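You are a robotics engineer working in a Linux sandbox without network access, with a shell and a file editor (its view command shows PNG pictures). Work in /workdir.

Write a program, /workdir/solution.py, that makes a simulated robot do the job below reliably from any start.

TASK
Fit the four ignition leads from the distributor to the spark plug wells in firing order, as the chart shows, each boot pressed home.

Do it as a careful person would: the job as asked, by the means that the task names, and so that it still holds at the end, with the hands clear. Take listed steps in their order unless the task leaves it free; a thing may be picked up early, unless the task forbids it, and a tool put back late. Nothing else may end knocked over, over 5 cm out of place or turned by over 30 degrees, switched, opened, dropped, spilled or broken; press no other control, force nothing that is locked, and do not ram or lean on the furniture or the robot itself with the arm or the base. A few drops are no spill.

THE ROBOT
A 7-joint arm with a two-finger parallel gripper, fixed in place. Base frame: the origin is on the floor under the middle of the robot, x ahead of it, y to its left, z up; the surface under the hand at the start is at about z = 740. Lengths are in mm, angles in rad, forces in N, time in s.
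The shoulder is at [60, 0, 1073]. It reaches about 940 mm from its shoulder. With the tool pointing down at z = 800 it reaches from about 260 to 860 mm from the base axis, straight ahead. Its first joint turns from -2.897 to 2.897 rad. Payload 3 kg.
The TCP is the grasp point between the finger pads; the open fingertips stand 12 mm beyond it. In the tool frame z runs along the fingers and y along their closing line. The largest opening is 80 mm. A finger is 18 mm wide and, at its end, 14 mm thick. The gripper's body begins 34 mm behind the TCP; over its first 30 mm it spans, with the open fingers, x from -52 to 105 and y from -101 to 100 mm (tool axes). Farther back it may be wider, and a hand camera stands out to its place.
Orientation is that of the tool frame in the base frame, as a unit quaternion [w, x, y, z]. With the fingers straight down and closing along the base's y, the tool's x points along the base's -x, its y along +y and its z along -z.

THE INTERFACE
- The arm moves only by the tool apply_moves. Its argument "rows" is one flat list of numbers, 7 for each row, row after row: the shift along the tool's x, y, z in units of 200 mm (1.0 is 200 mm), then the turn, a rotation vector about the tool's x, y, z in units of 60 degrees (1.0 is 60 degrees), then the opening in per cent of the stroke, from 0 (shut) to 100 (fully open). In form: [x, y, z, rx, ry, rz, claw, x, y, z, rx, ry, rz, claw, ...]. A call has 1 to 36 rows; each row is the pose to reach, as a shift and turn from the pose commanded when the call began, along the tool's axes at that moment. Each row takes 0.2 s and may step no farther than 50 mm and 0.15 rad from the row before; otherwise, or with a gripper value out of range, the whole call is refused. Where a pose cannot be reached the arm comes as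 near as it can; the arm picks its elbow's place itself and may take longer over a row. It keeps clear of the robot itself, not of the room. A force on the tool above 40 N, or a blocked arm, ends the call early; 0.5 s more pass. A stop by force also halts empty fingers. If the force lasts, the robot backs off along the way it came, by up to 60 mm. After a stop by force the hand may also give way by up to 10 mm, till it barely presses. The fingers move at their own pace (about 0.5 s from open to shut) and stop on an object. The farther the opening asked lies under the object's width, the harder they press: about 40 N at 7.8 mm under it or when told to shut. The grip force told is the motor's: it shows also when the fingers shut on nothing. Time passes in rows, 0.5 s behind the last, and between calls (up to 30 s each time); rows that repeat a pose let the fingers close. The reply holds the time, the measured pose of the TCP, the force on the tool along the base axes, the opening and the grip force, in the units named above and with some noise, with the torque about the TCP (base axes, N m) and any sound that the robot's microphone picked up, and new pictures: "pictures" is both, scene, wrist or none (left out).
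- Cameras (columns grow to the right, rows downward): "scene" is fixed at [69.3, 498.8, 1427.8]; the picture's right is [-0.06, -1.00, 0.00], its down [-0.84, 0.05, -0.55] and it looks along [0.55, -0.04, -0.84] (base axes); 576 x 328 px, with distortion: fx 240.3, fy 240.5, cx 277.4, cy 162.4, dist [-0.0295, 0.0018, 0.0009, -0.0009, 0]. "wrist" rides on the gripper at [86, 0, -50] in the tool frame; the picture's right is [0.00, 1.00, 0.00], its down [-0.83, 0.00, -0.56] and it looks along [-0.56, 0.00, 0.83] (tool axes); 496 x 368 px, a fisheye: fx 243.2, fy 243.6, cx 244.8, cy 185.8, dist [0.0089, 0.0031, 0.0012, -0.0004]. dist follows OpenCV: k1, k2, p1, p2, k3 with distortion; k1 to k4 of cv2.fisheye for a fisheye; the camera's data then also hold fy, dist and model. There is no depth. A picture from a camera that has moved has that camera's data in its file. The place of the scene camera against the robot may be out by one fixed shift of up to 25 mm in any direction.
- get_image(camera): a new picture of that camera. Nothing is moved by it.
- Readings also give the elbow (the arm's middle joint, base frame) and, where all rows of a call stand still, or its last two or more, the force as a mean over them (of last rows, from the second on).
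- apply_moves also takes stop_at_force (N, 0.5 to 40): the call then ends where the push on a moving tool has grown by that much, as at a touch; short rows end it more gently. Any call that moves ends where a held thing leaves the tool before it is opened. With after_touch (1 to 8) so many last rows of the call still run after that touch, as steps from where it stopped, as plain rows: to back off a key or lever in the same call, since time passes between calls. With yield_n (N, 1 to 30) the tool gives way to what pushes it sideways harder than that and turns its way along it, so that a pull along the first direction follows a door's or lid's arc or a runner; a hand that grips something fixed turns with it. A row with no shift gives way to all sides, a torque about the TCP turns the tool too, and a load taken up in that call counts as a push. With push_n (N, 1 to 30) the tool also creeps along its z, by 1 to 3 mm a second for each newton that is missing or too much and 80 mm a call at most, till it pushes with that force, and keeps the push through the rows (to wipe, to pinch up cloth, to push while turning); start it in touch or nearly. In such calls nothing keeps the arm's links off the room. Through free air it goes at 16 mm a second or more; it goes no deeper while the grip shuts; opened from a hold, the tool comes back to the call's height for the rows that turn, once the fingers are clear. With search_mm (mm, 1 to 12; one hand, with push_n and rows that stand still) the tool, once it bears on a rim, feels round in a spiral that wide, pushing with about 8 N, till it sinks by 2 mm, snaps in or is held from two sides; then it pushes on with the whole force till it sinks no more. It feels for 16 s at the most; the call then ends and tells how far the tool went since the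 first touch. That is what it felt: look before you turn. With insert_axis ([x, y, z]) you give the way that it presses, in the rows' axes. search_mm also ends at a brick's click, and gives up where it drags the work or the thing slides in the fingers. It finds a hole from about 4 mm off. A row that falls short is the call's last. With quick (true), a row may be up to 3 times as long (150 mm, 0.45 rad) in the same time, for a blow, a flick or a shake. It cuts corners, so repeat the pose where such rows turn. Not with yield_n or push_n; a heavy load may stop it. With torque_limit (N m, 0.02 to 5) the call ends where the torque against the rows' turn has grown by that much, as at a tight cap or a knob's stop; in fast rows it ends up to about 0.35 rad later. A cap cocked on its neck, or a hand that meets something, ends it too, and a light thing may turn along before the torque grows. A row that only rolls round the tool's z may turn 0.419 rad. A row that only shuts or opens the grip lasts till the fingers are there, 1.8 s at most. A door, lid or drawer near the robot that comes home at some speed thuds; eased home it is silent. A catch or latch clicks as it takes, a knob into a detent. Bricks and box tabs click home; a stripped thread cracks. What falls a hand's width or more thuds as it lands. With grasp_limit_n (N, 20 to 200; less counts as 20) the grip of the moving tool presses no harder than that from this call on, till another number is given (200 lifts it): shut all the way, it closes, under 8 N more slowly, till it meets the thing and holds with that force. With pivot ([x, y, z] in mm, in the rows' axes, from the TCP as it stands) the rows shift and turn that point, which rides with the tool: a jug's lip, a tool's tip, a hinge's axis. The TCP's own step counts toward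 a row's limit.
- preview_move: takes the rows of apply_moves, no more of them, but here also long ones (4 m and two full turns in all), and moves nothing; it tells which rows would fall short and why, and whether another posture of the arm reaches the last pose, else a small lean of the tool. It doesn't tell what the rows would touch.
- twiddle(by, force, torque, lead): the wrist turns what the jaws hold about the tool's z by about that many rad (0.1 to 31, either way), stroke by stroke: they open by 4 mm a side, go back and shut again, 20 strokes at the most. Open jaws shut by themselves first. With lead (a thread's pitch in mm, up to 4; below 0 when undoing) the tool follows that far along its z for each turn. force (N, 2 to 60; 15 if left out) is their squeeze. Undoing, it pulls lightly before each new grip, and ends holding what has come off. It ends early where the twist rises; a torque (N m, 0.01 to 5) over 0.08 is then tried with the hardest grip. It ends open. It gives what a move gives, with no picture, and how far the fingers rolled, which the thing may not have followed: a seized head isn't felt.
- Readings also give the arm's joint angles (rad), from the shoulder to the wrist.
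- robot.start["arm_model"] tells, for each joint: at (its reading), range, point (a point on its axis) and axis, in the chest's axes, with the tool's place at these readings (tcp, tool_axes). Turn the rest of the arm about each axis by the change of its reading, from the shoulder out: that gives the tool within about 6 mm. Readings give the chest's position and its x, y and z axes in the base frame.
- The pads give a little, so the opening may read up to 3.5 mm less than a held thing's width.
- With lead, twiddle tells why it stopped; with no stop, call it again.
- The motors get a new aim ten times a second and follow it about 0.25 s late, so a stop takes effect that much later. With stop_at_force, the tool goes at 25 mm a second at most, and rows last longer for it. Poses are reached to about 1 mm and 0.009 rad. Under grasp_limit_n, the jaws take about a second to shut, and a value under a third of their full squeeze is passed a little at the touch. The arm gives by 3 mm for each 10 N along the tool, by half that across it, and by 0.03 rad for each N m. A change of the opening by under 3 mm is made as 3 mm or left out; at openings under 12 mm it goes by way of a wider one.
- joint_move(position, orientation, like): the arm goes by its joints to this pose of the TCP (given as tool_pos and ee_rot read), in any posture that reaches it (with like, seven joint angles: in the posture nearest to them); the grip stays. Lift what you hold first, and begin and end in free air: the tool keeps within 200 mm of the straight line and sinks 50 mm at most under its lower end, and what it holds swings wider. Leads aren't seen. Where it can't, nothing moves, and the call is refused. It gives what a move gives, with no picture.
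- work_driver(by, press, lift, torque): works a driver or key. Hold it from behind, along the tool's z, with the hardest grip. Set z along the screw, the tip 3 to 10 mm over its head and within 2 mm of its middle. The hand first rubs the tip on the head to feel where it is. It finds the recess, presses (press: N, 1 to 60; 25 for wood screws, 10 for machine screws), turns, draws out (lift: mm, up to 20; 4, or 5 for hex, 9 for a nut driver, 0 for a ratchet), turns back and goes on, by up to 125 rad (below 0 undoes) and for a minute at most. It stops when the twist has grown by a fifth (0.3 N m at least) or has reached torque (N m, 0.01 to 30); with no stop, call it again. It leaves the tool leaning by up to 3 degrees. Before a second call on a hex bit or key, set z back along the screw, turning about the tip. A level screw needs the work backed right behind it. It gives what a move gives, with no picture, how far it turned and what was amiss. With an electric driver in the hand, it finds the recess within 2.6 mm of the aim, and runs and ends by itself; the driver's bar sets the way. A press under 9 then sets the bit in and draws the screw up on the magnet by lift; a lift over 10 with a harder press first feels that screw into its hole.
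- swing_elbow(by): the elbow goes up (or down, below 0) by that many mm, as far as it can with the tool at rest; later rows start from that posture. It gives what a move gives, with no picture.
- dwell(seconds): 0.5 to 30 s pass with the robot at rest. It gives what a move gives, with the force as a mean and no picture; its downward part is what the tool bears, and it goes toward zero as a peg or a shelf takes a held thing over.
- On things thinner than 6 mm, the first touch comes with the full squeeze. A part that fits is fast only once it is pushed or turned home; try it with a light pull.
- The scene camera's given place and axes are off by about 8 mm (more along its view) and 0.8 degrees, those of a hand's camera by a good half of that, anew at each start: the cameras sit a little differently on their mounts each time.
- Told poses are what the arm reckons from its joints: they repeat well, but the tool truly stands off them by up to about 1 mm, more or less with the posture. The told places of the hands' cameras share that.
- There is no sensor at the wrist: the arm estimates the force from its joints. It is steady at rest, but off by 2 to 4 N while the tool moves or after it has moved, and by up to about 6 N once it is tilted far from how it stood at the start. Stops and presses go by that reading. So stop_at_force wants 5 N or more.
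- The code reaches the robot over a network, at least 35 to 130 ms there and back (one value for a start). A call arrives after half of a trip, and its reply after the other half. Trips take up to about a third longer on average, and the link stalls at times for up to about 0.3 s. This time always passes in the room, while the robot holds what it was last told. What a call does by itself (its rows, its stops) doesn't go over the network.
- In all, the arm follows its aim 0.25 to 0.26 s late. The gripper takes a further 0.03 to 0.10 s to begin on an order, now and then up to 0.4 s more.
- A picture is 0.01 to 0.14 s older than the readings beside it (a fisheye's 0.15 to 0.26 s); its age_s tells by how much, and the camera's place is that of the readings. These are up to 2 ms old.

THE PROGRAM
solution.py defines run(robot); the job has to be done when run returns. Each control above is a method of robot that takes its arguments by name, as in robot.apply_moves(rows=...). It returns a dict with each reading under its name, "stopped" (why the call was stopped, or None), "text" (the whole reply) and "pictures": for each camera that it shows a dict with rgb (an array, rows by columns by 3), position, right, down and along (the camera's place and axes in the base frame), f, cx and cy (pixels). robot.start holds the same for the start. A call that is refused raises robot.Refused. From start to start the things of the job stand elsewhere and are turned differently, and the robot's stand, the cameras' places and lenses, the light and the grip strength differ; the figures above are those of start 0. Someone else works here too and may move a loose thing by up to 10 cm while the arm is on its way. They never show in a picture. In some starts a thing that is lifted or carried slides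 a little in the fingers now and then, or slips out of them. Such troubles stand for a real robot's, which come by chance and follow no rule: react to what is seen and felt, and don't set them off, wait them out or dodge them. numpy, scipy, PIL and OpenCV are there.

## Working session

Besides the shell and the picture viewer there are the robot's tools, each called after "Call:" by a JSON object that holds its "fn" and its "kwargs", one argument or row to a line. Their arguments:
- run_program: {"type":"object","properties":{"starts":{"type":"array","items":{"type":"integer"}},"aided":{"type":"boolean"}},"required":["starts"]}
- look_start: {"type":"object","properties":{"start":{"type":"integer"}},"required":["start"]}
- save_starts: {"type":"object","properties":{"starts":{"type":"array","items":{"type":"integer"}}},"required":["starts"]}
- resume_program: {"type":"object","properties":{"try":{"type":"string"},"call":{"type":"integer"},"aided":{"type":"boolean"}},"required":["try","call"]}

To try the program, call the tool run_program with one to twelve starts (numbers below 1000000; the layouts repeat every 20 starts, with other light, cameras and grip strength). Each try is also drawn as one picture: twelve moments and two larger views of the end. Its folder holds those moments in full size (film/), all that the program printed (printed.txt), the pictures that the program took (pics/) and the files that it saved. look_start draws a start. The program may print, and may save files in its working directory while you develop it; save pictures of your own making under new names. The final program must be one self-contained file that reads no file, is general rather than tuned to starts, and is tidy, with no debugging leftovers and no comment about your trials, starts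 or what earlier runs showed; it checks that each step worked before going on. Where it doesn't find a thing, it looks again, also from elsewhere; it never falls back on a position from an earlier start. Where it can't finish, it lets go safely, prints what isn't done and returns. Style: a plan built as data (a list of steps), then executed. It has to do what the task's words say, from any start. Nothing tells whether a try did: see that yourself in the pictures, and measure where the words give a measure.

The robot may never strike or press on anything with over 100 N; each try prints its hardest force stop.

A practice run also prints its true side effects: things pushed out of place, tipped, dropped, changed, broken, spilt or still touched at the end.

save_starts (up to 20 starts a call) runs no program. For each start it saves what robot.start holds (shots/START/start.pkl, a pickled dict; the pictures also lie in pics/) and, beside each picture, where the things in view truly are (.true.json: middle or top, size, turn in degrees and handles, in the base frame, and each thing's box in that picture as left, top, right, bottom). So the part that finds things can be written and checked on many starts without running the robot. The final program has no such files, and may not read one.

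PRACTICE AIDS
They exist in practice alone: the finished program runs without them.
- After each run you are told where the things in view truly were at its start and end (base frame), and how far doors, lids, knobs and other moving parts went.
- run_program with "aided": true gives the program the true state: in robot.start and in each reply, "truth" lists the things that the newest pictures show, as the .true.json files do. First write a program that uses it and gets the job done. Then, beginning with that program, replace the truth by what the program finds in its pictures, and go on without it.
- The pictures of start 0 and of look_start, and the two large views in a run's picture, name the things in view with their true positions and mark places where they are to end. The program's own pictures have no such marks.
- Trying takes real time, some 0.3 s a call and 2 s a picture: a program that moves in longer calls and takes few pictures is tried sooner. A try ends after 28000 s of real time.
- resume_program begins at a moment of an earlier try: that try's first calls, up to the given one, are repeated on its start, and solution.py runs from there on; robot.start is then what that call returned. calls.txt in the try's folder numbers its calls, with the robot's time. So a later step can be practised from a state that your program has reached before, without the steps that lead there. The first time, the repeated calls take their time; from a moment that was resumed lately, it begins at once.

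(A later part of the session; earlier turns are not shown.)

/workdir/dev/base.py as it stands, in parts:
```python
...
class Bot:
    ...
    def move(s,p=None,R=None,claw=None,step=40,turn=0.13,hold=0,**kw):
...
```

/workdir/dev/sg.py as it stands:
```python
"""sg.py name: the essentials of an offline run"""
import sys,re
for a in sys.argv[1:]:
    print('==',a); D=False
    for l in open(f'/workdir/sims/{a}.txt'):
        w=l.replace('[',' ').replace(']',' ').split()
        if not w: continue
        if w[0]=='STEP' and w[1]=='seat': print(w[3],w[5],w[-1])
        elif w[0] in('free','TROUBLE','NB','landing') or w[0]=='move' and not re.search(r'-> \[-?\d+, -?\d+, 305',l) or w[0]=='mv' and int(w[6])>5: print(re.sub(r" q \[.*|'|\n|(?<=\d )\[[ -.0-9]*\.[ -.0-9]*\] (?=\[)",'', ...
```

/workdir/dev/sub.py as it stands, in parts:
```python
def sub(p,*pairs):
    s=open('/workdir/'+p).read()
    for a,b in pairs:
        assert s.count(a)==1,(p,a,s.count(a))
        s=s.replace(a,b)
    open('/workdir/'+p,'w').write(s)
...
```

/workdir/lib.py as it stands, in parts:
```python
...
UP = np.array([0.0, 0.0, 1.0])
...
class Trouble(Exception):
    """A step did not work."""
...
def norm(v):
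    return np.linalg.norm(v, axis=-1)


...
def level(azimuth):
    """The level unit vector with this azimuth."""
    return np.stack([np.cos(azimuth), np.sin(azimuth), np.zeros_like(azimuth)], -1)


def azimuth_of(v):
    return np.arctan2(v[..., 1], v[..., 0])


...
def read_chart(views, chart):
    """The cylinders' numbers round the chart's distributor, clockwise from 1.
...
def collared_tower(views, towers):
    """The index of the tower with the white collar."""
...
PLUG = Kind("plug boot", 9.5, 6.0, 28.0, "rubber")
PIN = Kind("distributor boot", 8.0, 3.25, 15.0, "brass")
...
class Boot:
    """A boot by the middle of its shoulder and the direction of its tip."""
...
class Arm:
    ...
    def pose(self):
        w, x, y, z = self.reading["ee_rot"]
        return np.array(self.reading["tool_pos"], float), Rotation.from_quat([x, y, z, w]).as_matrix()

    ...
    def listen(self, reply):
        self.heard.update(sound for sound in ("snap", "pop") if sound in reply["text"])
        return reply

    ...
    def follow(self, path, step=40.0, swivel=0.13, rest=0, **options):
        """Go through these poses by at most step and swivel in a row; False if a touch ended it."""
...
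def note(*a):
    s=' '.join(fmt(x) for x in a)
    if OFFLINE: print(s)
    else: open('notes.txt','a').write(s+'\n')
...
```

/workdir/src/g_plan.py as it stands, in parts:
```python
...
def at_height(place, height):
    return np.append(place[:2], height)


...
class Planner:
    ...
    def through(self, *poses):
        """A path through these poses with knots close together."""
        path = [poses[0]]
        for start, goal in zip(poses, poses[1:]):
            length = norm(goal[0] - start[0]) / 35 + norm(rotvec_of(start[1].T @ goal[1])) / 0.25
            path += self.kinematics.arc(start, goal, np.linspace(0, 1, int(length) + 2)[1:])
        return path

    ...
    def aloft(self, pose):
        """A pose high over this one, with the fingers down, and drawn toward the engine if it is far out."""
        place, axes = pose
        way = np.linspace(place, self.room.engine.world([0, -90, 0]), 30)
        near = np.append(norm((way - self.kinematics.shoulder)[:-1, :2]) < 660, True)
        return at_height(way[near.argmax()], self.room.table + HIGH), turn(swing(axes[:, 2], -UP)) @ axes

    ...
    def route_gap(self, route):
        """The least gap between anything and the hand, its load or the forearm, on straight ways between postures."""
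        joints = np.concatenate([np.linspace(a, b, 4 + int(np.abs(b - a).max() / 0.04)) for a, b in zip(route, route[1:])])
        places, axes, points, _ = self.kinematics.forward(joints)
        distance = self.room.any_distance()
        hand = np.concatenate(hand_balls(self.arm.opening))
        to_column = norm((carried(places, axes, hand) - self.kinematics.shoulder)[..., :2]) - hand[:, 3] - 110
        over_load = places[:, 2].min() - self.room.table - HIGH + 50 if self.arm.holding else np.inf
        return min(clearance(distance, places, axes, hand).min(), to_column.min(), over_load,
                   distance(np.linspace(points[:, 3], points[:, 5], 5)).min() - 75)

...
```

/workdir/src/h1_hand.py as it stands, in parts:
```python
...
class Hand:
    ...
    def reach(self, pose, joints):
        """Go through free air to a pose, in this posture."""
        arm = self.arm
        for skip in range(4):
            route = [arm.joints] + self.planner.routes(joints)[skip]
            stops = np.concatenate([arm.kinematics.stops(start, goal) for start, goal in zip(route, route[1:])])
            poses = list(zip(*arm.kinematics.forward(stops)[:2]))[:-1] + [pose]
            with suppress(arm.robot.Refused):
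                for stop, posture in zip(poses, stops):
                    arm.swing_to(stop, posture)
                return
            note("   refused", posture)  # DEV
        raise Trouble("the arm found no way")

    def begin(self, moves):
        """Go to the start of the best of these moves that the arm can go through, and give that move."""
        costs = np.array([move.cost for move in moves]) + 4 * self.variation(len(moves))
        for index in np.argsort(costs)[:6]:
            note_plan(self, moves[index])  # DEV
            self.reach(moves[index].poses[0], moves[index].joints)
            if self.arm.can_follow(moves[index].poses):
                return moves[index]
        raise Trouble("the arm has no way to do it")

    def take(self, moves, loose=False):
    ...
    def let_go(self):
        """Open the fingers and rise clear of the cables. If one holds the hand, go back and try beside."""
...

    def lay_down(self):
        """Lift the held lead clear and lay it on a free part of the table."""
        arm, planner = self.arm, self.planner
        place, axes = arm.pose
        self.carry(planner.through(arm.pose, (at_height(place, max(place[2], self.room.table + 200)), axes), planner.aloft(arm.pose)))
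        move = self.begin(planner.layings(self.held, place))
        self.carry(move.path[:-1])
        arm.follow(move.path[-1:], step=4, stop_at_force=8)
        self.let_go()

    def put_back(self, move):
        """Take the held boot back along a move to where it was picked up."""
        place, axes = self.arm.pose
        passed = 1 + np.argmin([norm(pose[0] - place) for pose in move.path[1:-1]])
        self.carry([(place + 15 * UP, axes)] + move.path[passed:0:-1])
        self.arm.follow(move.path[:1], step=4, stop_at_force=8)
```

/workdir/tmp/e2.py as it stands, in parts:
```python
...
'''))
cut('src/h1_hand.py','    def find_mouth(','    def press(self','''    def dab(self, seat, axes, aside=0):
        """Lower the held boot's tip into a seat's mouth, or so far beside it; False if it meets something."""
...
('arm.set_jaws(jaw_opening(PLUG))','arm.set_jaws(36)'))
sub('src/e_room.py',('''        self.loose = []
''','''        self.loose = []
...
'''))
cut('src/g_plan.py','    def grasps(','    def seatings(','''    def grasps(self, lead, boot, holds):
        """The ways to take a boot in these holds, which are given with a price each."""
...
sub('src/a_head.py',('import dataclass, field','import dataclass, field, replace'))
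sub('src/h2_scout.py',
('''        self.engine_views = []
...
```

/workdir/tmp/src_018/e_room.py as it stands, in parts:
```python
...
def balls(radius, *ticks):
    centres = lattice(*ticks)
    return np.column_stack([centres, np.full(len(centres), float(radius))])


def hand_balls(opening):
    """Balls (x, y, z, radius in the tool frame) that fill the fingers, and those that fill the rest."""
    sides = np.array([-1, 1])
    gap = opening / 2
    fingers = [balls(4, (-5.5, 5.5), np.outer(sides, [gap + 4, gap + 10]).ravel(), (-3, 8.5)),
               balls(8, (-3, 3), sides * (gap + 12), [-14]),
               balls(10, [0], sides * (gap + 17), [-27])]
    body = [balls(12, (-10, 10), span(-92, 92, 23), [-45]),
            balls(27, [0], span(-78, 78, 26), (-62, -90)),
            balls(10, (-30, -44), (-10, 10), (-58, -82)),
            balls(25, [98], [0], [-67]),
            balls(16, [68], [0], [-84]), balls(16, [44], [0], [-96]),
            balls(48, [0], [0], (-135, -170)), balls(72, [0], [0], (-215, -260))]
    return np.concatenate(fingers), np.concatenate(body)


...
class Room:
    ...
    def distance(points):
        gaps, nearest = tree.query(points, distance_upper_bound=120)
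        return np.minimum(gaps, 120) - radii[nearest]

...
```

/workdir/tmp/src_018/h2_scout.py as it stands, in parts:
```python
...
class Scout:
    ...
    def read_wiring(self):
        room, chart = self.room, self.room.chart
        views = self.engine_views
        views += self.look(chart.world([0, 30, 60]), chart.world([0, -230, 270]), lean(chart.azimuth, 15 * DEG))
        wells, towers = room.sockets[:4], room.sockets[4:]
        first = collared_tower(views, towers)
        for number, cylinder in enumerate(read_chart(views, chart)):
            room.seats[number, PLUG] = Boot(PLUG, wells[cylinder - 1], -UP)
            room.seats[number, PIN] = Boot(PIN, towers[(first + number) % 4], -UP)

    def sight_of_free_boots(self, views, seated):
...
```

```bash
cd /workdir/dev; python sg.py b0 | sed -n '/fourth plug/,$p' | head -22; python sg.py b7 | sed -n '/third plug/,$p'; python sg.py b12 b11 | sed -n '/second plug/,/third/p' | head -40;  python sg.py b3 | sed -n '/third plug/,$p'
```

```text
fourth plug 366.30
  move cost 124.03 alpha 40 [311, -6, 305] h12 t[0, 0] -> [-35, -4, 19] h53 t[0, -40]
  landing [ 4. 24.  0.]
   mv 409.00 [-35.  -4.  55.] peak 14 (body, c2_4) (bump, c2_9) (fR, c0_1) (fR, c0_2) (fR, c2_6) w 16.50 
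   mv 410.20 [-35.  -4.  19.] peak 9 (body, c0_1) (body, c2_5) (body, c2_7) (bump, c1_15) (fR, c0_2) w 16.10 
   mv 411.40 [-35.  -4.  19.] peak 9 (body, c0_0) (body, c0_1) (body, c2_5) (body, c2_7) (bump, c1_15) (fR, c0_2) (fR, c2_7) w 26.20 
   mv 418.50 [-12. -22. 271.] peak 10 (body, c0_0) (body, c2_5) (bump, c1_15) (fR, c0_2) w 27.00 
fourth distributor 419.70
  free [-52.  38.   2.] [-0.63  0.68 -0.38]
   mv 443.40 [-44.  -7.  19.] peak 16 (body, c1_4) (bump, c1_5) (bump, c1_6) w 32.00 
   mv 444.60 [-44.  -7.  19.] peak 15 (body, P3) (body, c1_4) (bump, c1_5) (bump, c1_6) w 17.40 
   mv 447.10 [-44.  -7.  52.] peak 10 (body, P3) (body, c1_13) (body, c1_2) (body, c1_3) (body, c1_4) (bump, c1_6) w 17.40 
  move cost 13.53 alpha -75 [-287, -61, 305] h-140 t[0, 0] -> [-287, -61, -52] h-140 t[0, -15]
  TROUBLE the boot is not home yet
fourth distributor 475.40
  move cost 11.33 alpha 70 [-287, -61, 305] h40 t[0, 0] -> [-287, -61, -62] h40 t[0, 20]
   mv 517.90 [-287.  -61.  -60.] peak 10 (fL, c1_6) (fR, c1_6) (fR, c1_7) w 7.10 touch
   mv 519.10 [-287.  -61.  -60.] peak 8 w 15.00 
  move cost 139.12 alpha -70 [-417, -39, 305] h-174 t[0, 0] -> [-45, -6, 19] h150 t[0, 70]
  landing [  8. -20.   0.]
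   mv 582.30 [-46.  -8.  32.] peak 49 (body, P3) (body, c3_0) (body, c3_1) (cam, c1_12) w 16.70 the force passed its limit at 49 N
  TROUBLE the arm was stopped: the force passed its limit at 49 N
third plug 275.20
  move cost 4.71 alpha -70 [-375, 35, 305] h-160 t[0, 0] -> [-123, -7, 19] h-180 t[0, 70]
  landing [-72.   4.   0.]
third distributor 327.60
  free [-73.  -5.  -0.] [ 0.09 -0.15 -0.98]
  move cost 51.19 alpha 50 [-75, -2, 34] h16 t[3, -40] -> [21, 100, 45] h143 t[0, -50]
   mv 375.00 [21. 99. 45.] peak 6 (body, c0_8) (fR, c0_16) w 12.30 
   mv 376.30 [21. 99. 45.] peak 8 (body, c0_8) (fR, c0_16) w 22.80 
fourth plug 383.30
  move cost 7.25 alpha 90 [309, -8, 305] h-29 t[0, 0] -> [309, -8, -52] h-29 t[0, 0]
  move cost 84.55 alpha 45 [309, -8, 305] h-18 t[0, 0] -> [-38, -7, 19] h23 t[0, -45]
  landing [ 8. 20.  0.]
fourth distributor 503.50
  free [12. -6.  0.] [ 0.22 -0.25 -0.94]
  move cost 53.40 alpha 40 [4, -4, 34] h-2 t[15, -26] -> [26, 142, 45] h128 t[0, -40]
   mv 539.70 [  5.  37. 248.] peak 12 w 13.50 
second plug 98.60
  move cost 23.85 alpha -70 [196, 33, 305] h-66 t[0, 0] -> [129, 4, 19] h-60 t[0, 70]
  landing [76. 20.  0.]
second distributor 151.80
  free [74. 26. -0.] [-0.35 -0.14 -0.93]
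  move cost 40.02 alpha 40 [92, 34, 29] h115 t[1, -62] -> [-13, 140, 45] h105 t[0, -40]
   mv 175.30 [92. 34. 29.] peak 12 (body, c3_6) (body, c3_7) (fL, P3) w 22.50 
   mv 176.60 [92. 34. 29.] peak 8 (body, c3_6) (body, c3_7) (fL, P3) w 0.00 
   mv 177.80 [92. 34. 29.] peak 8 (body, c3_6) (body, c3_7) (fL, P3) w 22.40 
  TROUBLE the fingers did not close on the distributor boot alone
   mv 178.60 [92. 34. 29.] peak 8 (body, c3_6) (body, c3_7) (fL, P3) w 22.40 
   mv 185.80 [117.  42. 289.] peak 8 (body, c3_6) (body, c3_7) (fL, P3) w 25.30 
second distributor 186.40
  free [120.  55. -36.] [ 0.17 -0.12 -0.98]
  move cost 12.79 alpha 50 [282, -107, 305] h-21 t[0, 0] -> [282, -107, -58] h-21 t[0, 40]
   mv 230.20 [ 282. -107.  -42.] peak 14 (bump, c3_2) (bump, c3_3) (fR, D3) w 17.50 touch
   mv 230.40 [ 282. -107.  -40.] peak 49 (fR, D3) w 27.60 the force passed its limit at 49 N
   mv 237.70 [286. -97. 230.] peak 7 (bump, c3_2) (fL, P3) (fR, D3) w 27.00 
  TROUBLE the boot is not home yet
second distributor 240.10
  move cost 23.63 alpha -70 [-307, -81, 305] h-19 t[0, 0] -> [129, 4, 19] h-60 t[0, 70]
  landing [76. 20.  0.]
  TROUBLE the boot is not home yet
== b11
first plug 0.00
  move cost 12.38 alpha 45 [319, -66, 305] h-20 t[0, 0] -> [42, -7, 19] h8 t[0, -45]
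  landing [92.  8.  0.]
first distributor 52.00
  free [102.  11.   0.] [ 0.26  0.02 -0.96]
  move cost 12.12 alpha 50 [100, 12, 35] h105 t[-3, -35] -> [-13, 101, 45] h113 t[0, -50]
second plug 95.20
  move cost 27.46 alpha -140 [-244, -150, 305] h-91 t[0, 0] -> [-244, -150, -52] h-91 t[0, 50]
  move cost 12.68 alpha 40 [-244, -150, 305] h173 t[0, 0] -> [128, 5, 19] h135 t[0, -40]
  landing [76. 20.  0.]
second distributor 207.10
  free [74. 24.  1.] [-0.21 -0.04 -0.98]
  move cost 29.13 alpha 50 [87, 29, 32] h123 t[5, -62] -> [-13, 140, 45] h105 t[0, -50]
   mv 229.40 [92. 32. 33.] peak 12 (fL, P1) w 26.30 touch
  TROUBLE something is in the fingers way
   mv 230.10 [92. 32. 33.] peak 13 (fL, P1) w 25.60 
third plug 201.80
  move cost 11.12 alpha 90 [-262, -110, 305] h39 t[0, 0] -> [-262, -110, -52] h39 t[0, 0]
  move cost 4.32 alpha 40 [-261, -110, 305] h24 t[0, 0] -> [-122, -7, 19] h8 t[0, -40]
  landing [-72.   8.   0.]
   mv 291.80 [-122.   -8.   48.] peak 42 (fR, D0) w 17.00 the force passed its limit at 42 N
  TROUBLE the arm was stopped: the force passed its limit at 42 N
   mv 298.80 [-122.   -8.  305.] peak 13 (fR, D0) w 16.80 
  move cost 18.05 alpha 40 [-262, -110, 305] h39 t[0, 0] -> [-262, -110, -52] h39 t[0, 50]
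third plug 324.40
  move cost 3.24 alpha 40 [-261, -110, 305] h32 t[0, 0] -> [-121, -7, 19] h15 t[0, -40]
  landing [-72.  16.   0.]
   mv 368.90 [-121.   -8.   50.] peak 51 (fR, D0) w 16.80 the force passed its limit at 51 N
  TROUBLE the arm was stopped: the force passed its limit at 51 N
  move cost 29.30 alpha 40 [-292, -92, 305] h64 t[0, 0] -> [-292, -92, -52] h64 t[0, 50]
third plug 401.50
  move cost 6.07 alpha 45 [-292, -91, 305] h41 t[0, 0] -> [-120, -7, 19] h23 t[0, -45]
  landing [-76.  20.   0.]
third distributor 451.30
  free [-91.  19.   0.] [-0.01  0.03 -1.  ]
  move cost 36.90 alpha 40 [-94, 24, 34] h-150 t[-1, -38] -> [25, 103, 45] h135 t[0, -40]
fourth plug 497.90
  move cost 5.29 alpha 90 [282, -82, 305] h-20 t[0, 0] -> [282, -82, -52] h-20 t[0, 0]
  move cost 78.72 alpha 45 [281, -83, 305] h-12 t[0, 0] -> [-38, -7, 19] h23 t[0, -45]
  landing [ 4. 24.  0.]
fourth distributor 613.30
  free [13.  5.  1.] [ 0.2   0.1  -0.97]
  move cost 51.76 alpha -60 [4, -5, 33] h163 t[-11, 69] -> [27, 140, 45] h-75 t[0, 60]
```

```bash
cd /workdir; grep -n -i -B3 "refused" runs/018_start5/notes.txt | cut -c1-200 | head -20; grep -i -m3 refus runs/018_start5/calls.txt | cut -c1-400; grep -c refused runs/01[5-8]_*/notes.txt | grep -v ':0'; cat dev/s.py
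```

```text
261-   mv 403.80 [367.6 556.3 854.1] err [ 0.   0.  -0.1] F [ 0.8 -3.1  3. ] w 24.00 q [-1.09 -1.4   1.91  1.41  0.45  1.42  1.83]  
262-   mv 405.60 [324.4 612.1 879.3] err [ 0.83 -2.32 -5.11] F [ 1.  -3.1  1.9] w 24.00 q [-1.17 -1.42  1.92  1.11  0.43  1.63  1.91]  
263-STEP seat the third lead's plug boot 0 405.60
264:   refused [-0.48 -0.85  1.44  1.09  0.35  1.57  1.58]
265:   refused [-0.48 -0.95  1.44  1.16  0.35  1.6   1.58]
266-   mv 407.50 [ 323.3  605.4 1114.7] err [0.13 0.44 0.58] F [ 2.1 -2.2  1.1] w 24.00 q [-1.24 -1.19  1.73  0.86  0.3   1.96  1.71]  
267:   refused [-0.53 -0.67  1.33  0.91  0.23  1.81  1.44]
268-   mv 408.40 [ 323.4  605.3 1115. ] err [ 0.11  0.39 -0.35] F [ 1.9 -2.3  1.2] w 24.00 q [-1.24 -1.2   1.73  0.86  0.3   1.96  1.71]  
269:   refused [-0.53 -0.78  1.3   0.98  0.25  1.85  1.43]
--
271-   pic 49 wrist seat the third lead's plug boot
272-   pic 50 scene seat the third lead's plug boot
273-STEP seat the third lead's plug boot 1 408.40
274:   refused [-0.53 -0.65  1.3   0.83  0.26  1.85  1.51]
275:   refused [-0.54 -0.8   1.3   0.99  0.26  1.83  1.51]
276-   mv 409.80 [ 323.9  605.1 1114.7] err [ 0.78 -0.28 -0.02] F [ 1.7 -2.4  1.1] w 24.00 q [-1.24 -1.19  1.73  0.87  0.3   1.96  1.71]  
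277:   refused [-0.53 -0.65  1.3   0.84  0.26  1.85  1.51]
278-   mv 410.70 [ 323.8  605.  1114.7] err [ 0.57 -0.08  0.08] F [ 1.6 -2.4  1.3] w 24.00 q [-1.24 -1.19  1.73  0.87  0.3   1.96  1.71]  
279:   refused [-0.53 -0.79  1.3   0.99  0.26  1.83  1.51]
runs/017_start11/notes.txt:8
runs/017_start3/notes.txt:1
runs/018_start5/notes.txt:8
runs/018_start7/notes.txt:1
"""s.py RUN starts: one line per step attempt"""
import sys,re
for s in sys.argv[2:]:
    d=f'/workdir/runs/{sys.argv[1]}_start{s}/'; out=[]; tries=0
    for l in open(d+'notes.txt'):
        w=l.replace('[',' ').replace(']',' ').split()
        if not w: continue
        if w[0]=='try': tries+=1; continue
        if tries and w[0] not in('mv','pic'): out.append(f'd{tries}'); tries=0
        if w[0]=='STEP':
            name={'first':'1','second':'2','third':'3','fourth':'4'}.get(w[3],w[1]+' ')+(w[5][0].upper() if w[1]=='seat' else '')
            if w[1] in('find','measure','read') and w[-2]=='0': continue
            out.append(('\n' if w[-2]=='0' and name[1]=='P' else '| ')+name+('' if w[-2]=='0' else '.'+w[-2])+'@'+w[-1].split('.')[0])
        elif w[0]=='move': out.append(f'c{float(w[2]):.0f}a{w[4]}')
        elif w[0]=='press': out.append(f'p{float(w[3]):.0f}')
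        elif w[0]=='ready' and float(w[1])<0.6: out.append('ready'+w[1])
        elif w[0]=='TROUBLE': out.append('!'+' '.join(w[1:])[:60].replace('the ',''))
        elif w[0]=='refused' or w[0]=='preview': out.append(w[0][:4])
        elif w[0]=='free' : out.append('f')
        elif w[0]=='truth' and sum(float(x)**2 for x in w[3:6])>9: out.append(f'{w[1]}err{sum(float(x)**2 for x in w[3:6])**.5:.0f}')
        elif w[0]=='mv':
            m=re.search(r'limit at (\d+)',l)
            if m: out.append('F'+m.group(1))
            if 'HEARD' in l and w[-1]!='snap': out.append(w[-1].upper())
    print('==',s,open(d+'printed.txt').read().strip().split('\n')[-1][:80],' '.join(out))
```

```bash
cd /workdir && python - <<'E'
import sys; sys.path.insert(0,'dev')
from sub import *
sub('src/e_room.py',
('''               balls(8, (-3, 3), sides * (gap + 12), [-14]),
               balls(10, [0], sides * (gap + 17), [-27])]''','''               balls(6, (-4, 4), sides * (gap + 15), [-12]),
               balls(6, (-4.5, 4.5), sides * (gap + 21), [-25]),
               balls(10, [0], sides * (gap + 14), [-21])]'''))
sub('src/h2_scout.py',
('''        first = collared_tower(views, towers)
        for number, cylinder in enumerate(read_chart(views, chart)):
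            room.seats[number, PLUG] = Boot(PLUG, wells[cylinder - 1], -UP)
            room.seats[number, PIN] = Boot(PIN, towers[(first + number) % 4], -UP)
''','''        first, firing_order = collared_tower(views, towers), read_chart(views, chart)
        for number, tower in enumerate((1, 2, 0, 3)):
            room.seats[number, PLUG] = Boot(PLUG, wells[firing_order[(tower - first) % 4] - 1], -UP)
            room.seats[number, PIN] = Boot(PIN, towers[tower], -UP)
'''))
sub('src/h1_hand.py',
("for skip in range(4):","for skip in (0, 0, 1, 2):"),
('''            note("   refused", posture)  # DEV
        raise Trouble("the arm found no way")
''','''            note("   refused", posture)  # DEV
            self.draw_in()
        raise Trouble("the arm found no way")

    def draw_in(self):
        """Draw the hand in toward the robot and raise the elbow: from there most ways are open."""
        arm, shoulder = self.arm, self.arm.kinematics.shoulder
        place, axes = self.planner.aloft(arm.pose)
        near = at_height(shoulder + 430 * level(azimuth_of(place - shoulder)), place[2] + 40)
        arm.follow(self.planner.through(arm.pose, (place, axes), (near, axes)), step=25)
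        with suppress(arm.robot.Refused):
            arm.reading = arm.listen(arm.robot.swing_elbow(by=300))
'''),
('''        arm.follow(move.path[-1:], step=4, stop_at_force=8)
        self.let_go()
''','''        self.set_down(move.path[-1])
        self.let_go()
'''),
("        self.arm.follow(move.path[:1], step=4, stop_at_force=8)","        self.set_down(move.path[0])"),
('''    def lay_down(self):''','''    def set_down(self, pose):
        """Lower the held boot to this pose, or till just before it touches."""
        if not self.arm.follow([pose], step=4, stop_at_force=8):
            self.arm.follow([(self.arm.pose[0] + 4 * UP, self.arm.pose[1])])

    def lay_down(self):'''))
sub('src/g_plan.py',
("                   distance(np.linspace(points[:, 3], points[:, 5], 5)).min() - 75)","                   distance(np.linspace(points[:, 3], points[:, 5], 5)).min() - 75,\n                   norm(points[:, 3, :2] - self.kinematics.mast).min() - 90)"))
E
python build.py lib; python build.py dev; cd dev; python sim.py b 8 9; (for o in 3412 1342 3421; do echo $o; ORDER=$o python sim.py o${o}_ 0:20; done > ../tmp/o.out 2>&1 &)
```

```text
8 OK |1P c7a40 c9a40 |1D c4a50 |2P c4a45 c6a45 |2D c7a50 |3P c4a40 c14a40 |3D c12a50 |4P c20a-70 c21a-70 |4D c17a50 (80s)
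9 OK |1P c7a40 c9a40 |1D c3a50 |2P c4a45 c6a45 |2D c6a50 |3P c33a-80 c40a-80 |3D c18a50 |4P c39a90 c4a90 c4a45 c11a45 |4D c18a40 (92s)
```

Call:
{"fn": "run_program", "kwargs": {
  "starts": [20,22,23,24,25,26,27,29,31,32,34,38],
  "aided": true
}}

```text
start 20: the program ran to its end; ended at 971 s after 428 calls; force stops 0; side effects: none; picture: runs/019_start20/film.png
truly, at the start (base frame, mm): ignition lead middle [193.0, 645.0, 744.0]; spark plug boot middle [80.0, 620.0, 749.0], turned -66.0 degrees; distributor boot middle [105.0, 581.0, 748.0], turned -67.0 degrees; ignition lead middle [165.0, 548.0, 744.0]; spark plug boot middle [55.0, 512.0, 749.0], turned -60.0 degrees; distributor boot middle [83.0, 475.0, 748.0], turned -60.0 degrees; ignition lead middle [439.0, 231.0, 789.0]; spark plug boot middle [376.0, 167.0, 750.0], turned -38.0 degrees; distributor boot middle [416.0, 143.0, 748.0], turned -38.0 degrees; ignition lead middle [591.0, 43.0, 744.0]; spark plug boot middle [476.0, 47.0, 749.0], turned -81.0 degrees; distributor boot middle [490.0, 3.0, 748.0], turned -81.0 degrees
truly, at the end (base frame, mm): ignition lead middle [344.0, 444.0, 931.0]; spark plug boot middle [263.0, 451.0, 813.0], turned -27.0 degrees; distributor boot middle [433.0, 419.0, 846.0], turned 100.0 degrees; ignition lead middle [380.0, 424.0, 932.0]; spark plug boot middle [321.0, 393.0, 813.0], turned -39.0 degrees; distributor boot middle [462.0, 448.0, 846.0], turned 53.0 degrees; ignition lead middle [358.0, 426.0, 881.0]; spark plug boot middle [379.0, 335.0, 813.0], turned -103.0 degrees; distributor boot middle [405.0, 448.0, 846.0], turned -138.0 degrees; ignition lead middle [412.0, 369.0, 922.0]; spark plug boot middle [437.0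, 277.0, 813.0], turned 104.0 degrees; distributor boot middle [433.0, 476.0, 846.0], turned 78.0 degrees
All four leads are fitted.

start 22: the program ran to its end; ended at 1663 s after 758 calls; force stops 0; side effects: none; picture: runs/019_start22/film.png
truly, at the start (base frame, mm): ignition lead middle [600.0, 418.0, 744.0]; spark plug boot middle [489.0, 448.0, 749.0], turned -94.0 degrees; distributor boot middle [492.0, 402.0, 748.0], turned -94.0 degrees; ignition lead middle [686.0, 359.0, 744.0]; spark plug boot middle [579.0, 317.0, 749.0], turned -57.0 degrees; distributor boot middle [609.0, 282.0, 748.0], turned -57.0 degrees; ignition lead middle [505.0, -177.0, 751.0]; spark plug boot middle [402.0, -131.0, 749.0], turned -72.0 degrees; distributor boot middle [423.0, -172.0, 748.0], turned -72.0 degrees; ignition lead middle [576.0, -319.0, 744.0]; spark plug boot middle [461.0, -322.0, 749.0], turned -77.0 degrees; distributor boot middle [477.0, -365.0, 748.0], turned -77.0 degrees
truly, at the end (base frame, mm): ignition lead middle [604.0, 73.0, 930.0]; spark plug boot middle [555.0, 133.0, 813.0], turned -83.0 degrees; distributor boot middle [653.0, -9.0, 846.0], turned 22.0 degrees; ignition lead middle [625.0, -58.0, 866.0]; spark plug boot middle [555.0, -113.0, 813.0], turned 66.0 degrees; distributor boot middle [693.0, 30.0, 846.0], turned -41.0 degrees; ignition lead middle [650.0, 3.0, 863.0]; spark plug boot middle [555.0, 51.0, 813.0], turned -71.0 degrees; ignition lead middle [631.0, -19.0, 870.0]; spark plug boot middle [555.0, -31.0, 813.0], turned 68.0 degrees; distributor boot middle [652.0, 30.0, 846.0], turned 64.0 degrees
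seat the second lead's distributor boot: the boot is not home yet
seat the second lead's distributor boot: the boot is not home yet
seat the second lead's distributor boot: something is in the fingers' way
seat the fourth lead's distributor boot: something is in the fingers' way
seat the fourth lead's distributor boot: the boot is not home yet
seat the fourth lead's distributor boot: the boot is not home yet
seat the fourth lead's distributor boot: the boot is not home yet
All four leads are fitted.

start 23: the program ran to its end; ended at 2039 s after 960 calls; force stops 1, the hardest at 40 N; side effects: none; picture: runs/019_start23/film.png
truly, at the start (base frame, mm): ignition lead middle [175.0, 762.0, 744.0]; spark plug boot middle [61.0, 740.0, 749.0], turned -67.0 degrees; distributor boot middle [85.0, 700.0, 748.0], turned -67.0 degrees; ignition lead middle [231.0, 611.0, 744.0]; spark plug boot middle [136.0, 572.0, 749.0], turned -76.0 degrees; distributor boot middle [154.0, 529.0, 748.0], turned -75.0 degrees; ignition lead middle [515.0, 307.0, 744.0]; spark plug boot middle [425.0, 231.0, 749.0], turned -19.0 degrees; distributor boot middle [470.0, 223.0, 748.0], turned -19.0 degrees; ignition lead middle [685.0, 236.0, 744.0]; spark plug boot middle [579.0, 191.0, 749.0], turned -55.0 degrees; distributor boot middle [611.0, 156.0, 748.0], turned -55.0 degrees
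truly, at the end (base frame, mm): ignition lead middle [448.0, 476.0, 896.0]; spark plug boot middle [472.0, 384.0, 813.0], turned -135.0 degrees; distributor boot middle [469.0, 581.0, 846.0], turned -124.0 degrees; ignition lead middle [461.0, 450.0, 902.0]; spark plug boot middle [356.0, 461.0, 833.0], turned 133.0 degrees; distributor boot middle [469.0, 525.0, 847.0], turned 60.0 degrees; ignition lead middle [524.0, 331.0, 834.0]; spark plug boot middle [527.0, 203.0, 756.0], turned 128.0 degrees; distributor boot middle [498.0, 439.0, 943.0], turned -156.0 degrees; ignition lead middle [429.0, 496.0, 926.0]; spark plug boot middle [414.0, 442.0, 813.0], turned -36.0 degrees; distributor boot middle [440.0, 553.0, 846.0], turned -45.0 degrees
seat the second lead's distributor boot: the boot is not home yet
seat the second lead's distributor boot: the boot is not home yet
seat the fourth lead's distributor boot: the boot is not home yet
seat the fourth lead's distributor boot: the boot is not home yet
seat the fourth lead's distributor boot: the boot is not home yet
seat the fourth lead's distributor boot: the boot is not home yet
seat the fourth lead's distributor boot: the boot is not home yet
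seat the fourth lead's distributor boot: the boot is not home yet
seat the fourth lead's distributor boot: no loose lead is in sight
seat the fourth lead's distributor boot: no loose lead is in sight
seat the fourth lead's distributor boot: no loose lead is in sight
Not done: seat the fourth lead's distributor boot; check all boots; stand clear

start 24: the program ran to its end; ended at 2263 s after 1103 calls; force stops 0; side effects: none; picture: runs/019_start24/film.png
truly, at the start (base frame, mm): ignition lead middle [185.0, 728.0, 744.0]; spark plug boot middle [86.0, 668.0, 749.0], turned -48.0 degrees; distributor boot middle [122.0, 639.0, 748.0], turned -48.0 degrees; ignition lead middle [300.0, 634.0, 744.0]; spark plug boot middle [192.0, 620.0, 749.0], turned -82.0 degrees; distributor boot middle [205.0, 575.0, 748.0], turned -82.0 degrees; ignition lead middle [665.0, 289.0, 744.0]; spark plug boot middle [563.0, 236.0, 749.0], turned -51.0 degrees; distributor boot middle [597.0, 204.0, 748.0], turned -51.0 degrees; ignition lead middle [784.0, 253.0, 744.0]; spark plug boot middle [708.0, 166.0, 749.0], turned -30.0 degrees; distributor boot middle [751.0, 149.0, 748.0], turned -30.0 degrees
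truly, at the end (base frame, mm): ignition lead middle [516.0, 475.0, 921.0]; spark plug boot middle [543.0, 383.0, 813.0], turned 68.0 degrees; distributor boot middle [540.0, 581.0, 847.0], turned 31.0 degrees; ignition lead middle [474.0, 487.0, 913.0]; spark plug boot middle [485.0, 441.0, 813.0], turned -27.0 degrees; distributor boot middle [511.0, 553.0, 846.0], turned -31.0 degrees; ignition lead middle [453.0, 562.0, 928.0]; spark plug boot middle [369.0, 557.0, 813.0], turned -39.0 degrees; distributor boot middle [539.0, 525.0, 846.0], turned 64.0 degrees; ignition lead middle [127.0, 680.0, 752.0]; spark plug boot middle [167.0, 615.0, 754.0], turned 151.0 degrees; distributor boot middle [179.0, 578.0, 748.0], turned -139.0 degrees; firing order chart middle [586.0, 754.0, 873.0], turned -39.0 degrees
seat the second lead's distributor boot: the fingers did not close on the distributor boot alone
seat the third lead's distributor boot: the boot is not home yet
seat the third lead's distributor boot: the boot is not home yet
seat the third lead's distributor boot: the boot is not home yet
seat the third lead's distributor boot: the boot is not home yet
seat the third lead's distributor boot: the boot is not home yet
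seat the third lead's distributor boot: the boot is not home yet
seat the fourth lead's plug boot: no loose lead is in sight
seat the fourth lead's plug boot: no loose lead is in sight
seat the fourth lead's plug boot: no loose lead is in sight
seat the fourth lead's plug boot: no loose lead is in sight
seat the fourth lead's plug boot: no loose lead is in sight
seat the fourth lead's plug boot: no loose lead is in sight
seat the fourth lead's plug boot: no loose lead is in sight
seat the fourth lead's plug boot: no loose lead is in sight
seat the fourth lead's plug boot: no loose lead is in sight
Not done: seat the fourth lead's plug boot; seat the fourth lead's distributor boot; check all boots; stand clear

start 25: the program ran to its end; ended at 1532 s after 702 calls; force stops 0; side effects: none; picture: runs/019_start25/film.png
truly, at the start (base frame, mm): ignition lead middle [129.0, 776.0, 744.0]; spark plug boot middle [23.0, 731.0, 749.0], turned -56.0 degrees; distributor boot middle [54.0, 697.0, 748.0], turned -56.0 degrees; ignition lead middle [140.0, 658.0, 744.0]; spark plug boot middle [34.0, 611.0, 749.0], turned -55.0 degrees; distributor boot middle [66.0, 578.0, 748.0], turned -55.0 degrees; ignition lead middle [480.0, 318.0, 744.0]; spark plug boot middle [415.0, 220.0, 749.0], turned -13.0 degrees; distributor boot middle [461.0, 217.0, 748.0], turned -13.0 degrees; ignition lead middle [657.0, 338.0, 744.0]; spark plug boot middle [559.0, 278.0, 749.0], turned -48.0 degrees; distributor boot middle [595.0, 249.0, 748.0], turned -48.0 degrees
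truly, at the end (base frame, mm): ignition lead middle [308.0, 569.0, 915.0]; spark plug boot middle [228.0, 557.0, 813.0], turned 41.0 degrees; distributor boot middle [398.0, 526.0, 846.0], turned 147.0 degrees; ignition lead middle [394.0, 513.0, 876.0]; spark plug boot middle [344.0, 441.0, 813.0], turned 112.0 degrees; distributor boot middle [369.0, 553.0, 846.0], turned 110.0 degrees; ignition lead middle [376.0, 539.0, 878.0]; spark plug boot middle [286.0, 499.0, 813.0], turned -24.0 degrees; distributor boot middle [427.0, 554.0, 847.0], turned 64.0 degrees; ignition lead middle [413.0, 480.0, 875.0]; spark plug boot middle [402.0, 383.0, 813.0], turned 114.0 degrees; distributor boot middle [398.0, 582.0, 846.0], turned 95.0 degrees
seat the second lead's distributor boot: the boot is not home yet
seat the second lead's distributor boot: something is in the fingers' way
seat the second lead's distributor boot: the boot is not home yet
seat the third lead's distributor boot: the boot is not home yet
seat the third lead's distributor boot: the boot is not home yet
All four leads are fitted.

start 26: the program ran to its end; ended at 965 s after 440 calls; force stops 0; side effects: none; picture: runs/019_start26/film.png
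truly, at the start (base frame, mm): ignition lead middle [605.0, 427.0, 744.0]; spark plug boot middle [511.0, 493.0, 749.0], turned -114.0 degrees; distributor boot middle [499.0, 449.0, 748.0], turned -114.0 degrees; ignition lead middle [676.0, 291.0, 744.0]; spark plug boot middle [564.0, 319.0, 749.0], turned -93.0 degrees; distributor boot middle [569.0, 273.0, 748.0], turned -93.0 degrees; ignition lead middle [518.0, -143.0, 752.0]; spark plug boot middle [406.0, -121.0, 749.0], turned -88.0 degrees; distributor boot middle [413.0, -167.0, 748.0], turned -89.0 degrees; ignition lead middle [566.0, -256.0, 744.0]; spark plug boot middle [451.0, -262.0, 749.0], turned -76.0 degrees; distributor boot middle [469.0, -305.0, 748.0], turned -76.0 degrees
truly, at the end (base frame, mm): ignition lead middle [603.0, 16.0, 921.0]; spark plug boot middle [555.0, -63.0, 813.0], turned 66.0 degrees; distributor boot middle [693.0, 80.0, 846.0], turned 57.0 degrees; ignition lead middle [616.0, 77.0, 931.0]; spark plug boot middle [555.0, 101.0, 813.0], turned -81.0 degrees; distributor boot middle [693.0, 40.0, 846.0], turned 13.0 degrees; ignition lead middle [594.0, 112.0, 930.0]; spark plug boot middle [555.0, 183.0, 813.0], turned -100.0 degrees; distributor boot middle [653.0, 40.0, 846.0], turned 15.0 degrees; ignition lead middle [588.0, 51.0, 935.0]; spark plug boot middle [555.0, 19.0, 813.0], turned 65.0 degrees; distributor boot middle [653.0, 80.0, 846.0], turned 64.0 degrees
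All four leads are fitted.

start 27: the program ran to its end; ended at 1168 s after 505 calls; force stops 0; side effects: none; picture: runs/019_start27/film.png
truly, at the start (base frame, mm): ignition lead middle [176.0, 742.0, 744.0]; spark plug boot middle [87.0, 668.0, 749.0], turned -39.0 degrees; distributor boot middle [127.0, 644.0, 748.0], turned -39.0 degrees; ignition lead middle [209.0, 456.0, 790.0]; spark plug boot middle [119.0, 433.0, 750.0], turned -56.0 degrees; distributor boot middle [150.0, 398.0, 748.0], turned -58.0 degrees; ignition lead middle [484.0, 199.0, 744.0]; spark plug boot middle [400.0, 116.0, 749.0], turned -20.0 degrees; distributor boot middle [445.0, 107.0, 748.0], turned -20.0 degrees; ignition lead middle [677.0, 119.0, 744.0]; spark plug boot middle [567.0, 84.0, 749.0], turned -61.0 degrees; distributor boot middle [595.0, 47.0, 748.0], turned -61.0 degrees
truly, at the end (base frame, mm): ignition lead middle [342.0, 450.0, 930.0]; spark plug boot middle [263.0, 451.0, 813.0], turned -48.0 degrees; distributor boot middle [433.0, 419.0, 846.0], turned 61.0 degrees; ignition lead middle [445.0, 396.0, 883.0]; spark plug boot middle [379.0, 335.0, 813.0], turned 153.0 degrees; distributor boot middle [405.0, 448.0, 846.0], turned 104.0 degrees; ignition lead middle [390.0, 405.0, 917.0]; spark plug boot middle [321.0, 393.0, 813.0], turned -13.0 degrees; distributor boot middle [462.0, 447.0, 846.0], turned 140.0 degrees; ignition lead middle [403.0, 366.0, 905.0]; spark plug boot middle [437.0, 277.0, 813.0], turned 111.0 degrees; distributor boot middle [433.0, 475.0, 846.0], turned -113.0 degrees
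seat the fourth lead's distributor boot: the fingers did not close on the distributor boot alone
All four leads are fitted.

start 29: the program ran to its end; ended at 1616 s after 723 calls; force stops 0; side effects: none; picture: runs/019_start29/film.png
truly, at the start (base frame, mm): ignition lead middle [688.0, -27.0, 744.0]; spark plug boot middle [636.0, 76.0, 749.0], turned -142.0 degrees; distributor boot middle [604.0, 43.0, 748.0], turned -142.0 degrees; ignition lead middle [555.0, -109.0, 744.0]; spark plug boot middle [492.0, -27.0, 749.0], turned -149.0 degrees; distributor boot middle [456.0, -57.0, 748.0], turned -148.0 degrees; ignition lead middle [324.0, -474.0, 744.0]; spark plug boot middle [230.0, -403.0, 749.0], turned -101.0 degrees; distributor boot middle [227.0, -449.0, 748.0], turned -101.0 degrees; ignition lead middle [210.0, -561.0, 744.0]; spark plug boot middle [104.0, -516.0, 749.0], turned -102.0 degrees; distributor boot middle [101.0, -562.0, 748.0], turned -102.0 degrees
truly, at the end (base frame, mm): ignition lead middle [449.0, -323.0, 932.0]; spark plug boot middle [406.0, -308.0, 813.0], turned 57.0 degrees; distributor boot middle [518.0, -334.0, 846.0], turned 14.0 degrees; ignition lead middle [522.0, -267.0, 925.0]; spark plug boot middle [522.0, -193.0, 813.0], turned -116.0 degrees; distributor boot middle [490.0, -363.0, 846.0], turned -168.0 degrees; ignition lead middle [487.0, -322.0, 932.0]; spark plug boot middle [464.0, -250.0, 813.0], turned -121.0 degrees; distributor boot middle [518.0, -391.0, 846.0], turned -42.0 degrees; ignition lead middle [434.0, -349.0, 917.0]; spark plug boot middle [348.0, -366.0, 813.0], turned 27.0 degrees; distributor boot middle [546.0, -363.0, 846.0], turned 12.0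 degrees
seat the first lead's distributor boot: the boot is not home yet
seat the first lead's distributor boot: the boot is not home yet
seat the first lead's distributor boot: the boot is not home yet
seat the third lead's plug boot: the boot found no way in
seat the third lead's distributor boot: the fingers did not close on the distributor boot alone
All four leads are fitted.

start 31: the program ran to its end; ended at 1366 s after 622 calls; force stops 0; side effects: none; picture: runs/019_start31/film.png
truly, at the start (base frame, mm): ignition lead middle [159.0, 812.0, 744.0]; spark plug boot middle [44.0, 811.0, 749.0], turned -78.0 degrees; distributor boot middle [60.0, 767.0, 748.0], turned -78.0 degrees; ignition lead middle [254.0, 749.0, 744.0]; spark plug boot middle [161.0, 680.0, 749.0], turned -42.0 degrees; distributor boot middle [200.0, 654.0, 748.0], turned -42.0 degrees; ignition lead middle [684.0, 447.0, 744.0]; spark plug boot middle [591.0, 380.0, 749.0], turned -43.0 degrees; distributor boot middle [626.0, 356.0, 748.0], turned -46.0 degrees; ignition lead middle [648.0, 321.0, 744.0]; spark plug boot middle [551.0, 258.0, 749.0], turned -47.0 degrees; distributor boot middle [588.0, 230.0, 748.0], turned -45.0 degrees
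truly, at the end (base frame, mm): ignition lead middle [378.0, 621.0, 930.0]; spark plug boot middle [298.0, 628.0, 813.0], turned -39.0 degrees; distributor boot middle [469.0, 596.0, 846.0], turned 37.0 degrees; ignition lead middle [512.0, 568.0, 884.0]; spark plug boot middle [472.0, 454.0, 813.0], turned 173.0 degrees; ignition lead middle [414.0, 601.0, 931.0]; spark plug boot middle [356.0, 570.0, 813.0], turned -33.0 degrees; distributor boot middle [497.0, 624.0, 846.0], turned 46.0 degrees; ignition lead middle [420.0, 561.0, 931.0]; spark plug boot middle [414.0, 512.0, 813.0], turned -23.0 degrees; distributor boot middle [440.0, 624.0, 846.0], turned -23.0 degrees
seat the second lead's distributor boot: the boot is not home yet
seat the second lead's distributor boot: the boot is not home yet
seat the second lead's distributor boot: the arm found no way
All four leads are fitted.

start 32: the program ran to its end; ended at 2816 s after 1298 calls; force stops 1, the hardest at 40 N; side effects: none; picture: runs/019_start32/film.png
truly, at the start (base frame, mm): ignition lead middle [183.0, 780.0, 744.0]; spark plug boot middle [91.0, 710.0, 749.0], turned -42.0 degrees; distributor boot middle [130.0, 684.0, 748.0], turned -41.0 degrees; ignition lead middle [222.0, 712.0, 744.0]; spark plug boot middle [154.0, 618.0, 749.0], turned -24.0 degrees; distributor boot middle [199.0, 606.0, 748.0], turned -24.0 degrees; ignition lead middle [760.0, 364.0, 749.0]; spark plug boot middle [645.0, 353.0, 750.0], turned -74.0 degrees; distributor boot middle [664.0, 314.0, 749.0], turned -75.0 degrees; ignition lead middle [779.0, 355.0, 744.0]; spark plug boot middle [716.0, 253.0, 749.0], turned -21.0 degrees; distributor boot middle [784.0, 246.0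, 748.0], turned -12.0 degrees
truly, at the end (base frame, mm): ignition lead middle [416.0, 581.0, 931.0]; spark plug boot middle [334.0, 593.0, 813.0], turned -52.0 degrees; distributor boot middle [504.0, 561.0, 846.0], turned 45.0 degrees; ignition lead middle [483.0, 512.0, 922.0]; spark plug boot middle [508.0, 419.0, 813.0], turned 78.0 degrees; distributor boot middle [504.0, 617.0, 846.0], turned 55.0 degrees; ignition lead middle [550.0, 194.0, 747.0]; spark plug boot middle [636.0, 268.0, 749.0], turned -55.0 degrees; distributor boot middle [640.0, 249.0, 749.0], turned -49.0 degrees; ignition lead middle [447.0, 528.0, 928.0]; spark plug boot middle [450.0, 477.0, 813.0], turned -38.0 degrees; distributor boot middle [476.0, 589.0, 846.0], turned -39.0 degrees
seat the fourth lead's plug boot: no lead comes to lie well
seat the fourth lead's plug boot: no lead comes to lie well
seat the fourth lead's plug boot: no lead comes to lie well
seat the fourth lead's plug boot: no lead comes to lie well
seat the fourth lead's plug boot: no lead comes to lie well
seat the fourth lead's plug boot: no lead comes to lie well
seat the fourth lead's plug boot: something is in the fingers' way
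seat the fourth lead's plug boot: no lead comes to lie well
seat the fourth lead's plug boot: no lead comes to lie well
Not done: seat the fourth lead's plug boot; seat the fourth lead's distributor boot; check all boots; stand clear

start 34: the program ran to its end; ended at 1048 s after 441 calls; force stops 0; side effects: none; picture: runs/019_start34/film.png
truly, at the start (base frame, mm): ignition lead middle [206.0, 703.0, 744.0]; spark plug boot middle [103.0, 652.0, 749.0], turned -52.0 degrees; distributor boot middle [136.0, 620.0, 748.0], turned -52.0 degrees; ignition lead middle [245.0, 554.0, 744.0]; spark plug boot middle [166.0, 485.0, 749.0], turned -53.0 degrees; distributor boot middle [198.0, 452.0, 748.0], turned -53.0 degrees; ignition lead middle [570.0, 230.0, 744.0]; spark plug boot middle [478.0, 162.0, 749.0], turned -42.0 degrees; distributor boot middle [516.0, 136.0, 748.0], turned -42.0 degrees; ignition lead middle [767.0, 269.0, 744.0]; spark plug boot middle [679.0, 194.0, 749.0], turned -39.0 degrees; distributor boot middle [719.0, 171.0, 748.0], turned -39.0 degrees
truly, at the end (base frame, mm): ignition lead middle [483.0, 437.0, 919.0]; spark plug boot middle [508.0, 348.0, 813.0], turned 94.0 degrees; distributor boot middle [504.0, 546.0, 846.0], turned 65.0 degrees; ignition lead middle [414.0, 518.0, 927.0]; spark plug boot middle [334.0, 522.0, 813.0], turned -25.0 degrees; distributor boot middle [504.0, 490.0, 846.0], turned 94.0 degrees; ignition lead middle [449.0, 456.0, 928.0]; spark plug boot middle [450.0, 406.0, 813.0], turned -44.0 degrees; distributor boot middle [476.0, 518.0, 846.0], turned -46.0 degrees; ignition lead middle [451.0, 506.0, 931.0]; spark plug boot middle [392.0, 464.0, 813.0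], turned -53.0 degrees
seat the second lead's distributor boot: the boot is not home yet
seat the second lead's distributor boot: the boot is not home yet
All four leads are fitted.

start 38: the program ran to its end; ended at 901 s after 401 calls; force stops 0; side effects: none; picture: runs/019_start38/film.png
truly, at the start (base frame, mm): ignition lead middle [161.0, 723.0, 744.0]; spark plug boot middle [59.0, 669.0, 749.0], turned -51.0 degrees; distributor boot middle [93.0, 637.0, 748.0], turned -51.0 degrees; ignition lead middle [228.0, 694.0, 744.0]; spark plug boot middle [139.0, 621.0, 749.0], turned -39.0 degrees; distributor boot middle [179.0, 597.0, 748.0], turned -39.0 degrees; ignition lead middle [493.0, 286.0, 744.0]; spark plug boot middle [380.0, 265.0, 749.0], turned -45.0 degrees; distributor boot middle [417.0, 237.0, 748.0], turned -45.0 degrees; ignition lead middle [721.0, 201.0, 744.0]; spark plug boot middle [620.0, 144.0, 749.0], turned -49.0 degrees; distributor boot middle [655.0, 114.0, 748.0], turned -49.0 degrees
truly, at the end (base frame, mm): ignition lead middle [449.0, 476.0, 921.0]; spark plug boot middle [472.0, 383.0, 813.0], turned 84.0 degrees; distributor boot middle [469.0, 582.0, 846.0], turned 67.0 degrees; ignition lead middle [383.0, 562.0, 927.0]; spark plug boot middle [299.0, 557.0, 813.0], turned -45.0 degrees; distributor boot middle [469.0, 525.0, 846.0], turned 54.0 degrees; ignition lead middle [426.0, 547.0, 918.0]; spark plug boot middle [356.0, 499.0, 813.0], turned -37.0 degrees; distributor boot middle [497.0, 554.0, 846.0], turned 48.0 degrees; ignition lead middle [417.0, 496.0, 932.0]; spark plug boot middle [414.0, 441.0, 813.0], turned -37.0 degrees; distributor boot middle [441.0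, 553.0, 846.0], turned -17.0 degrees
All four leads are fitted.
```

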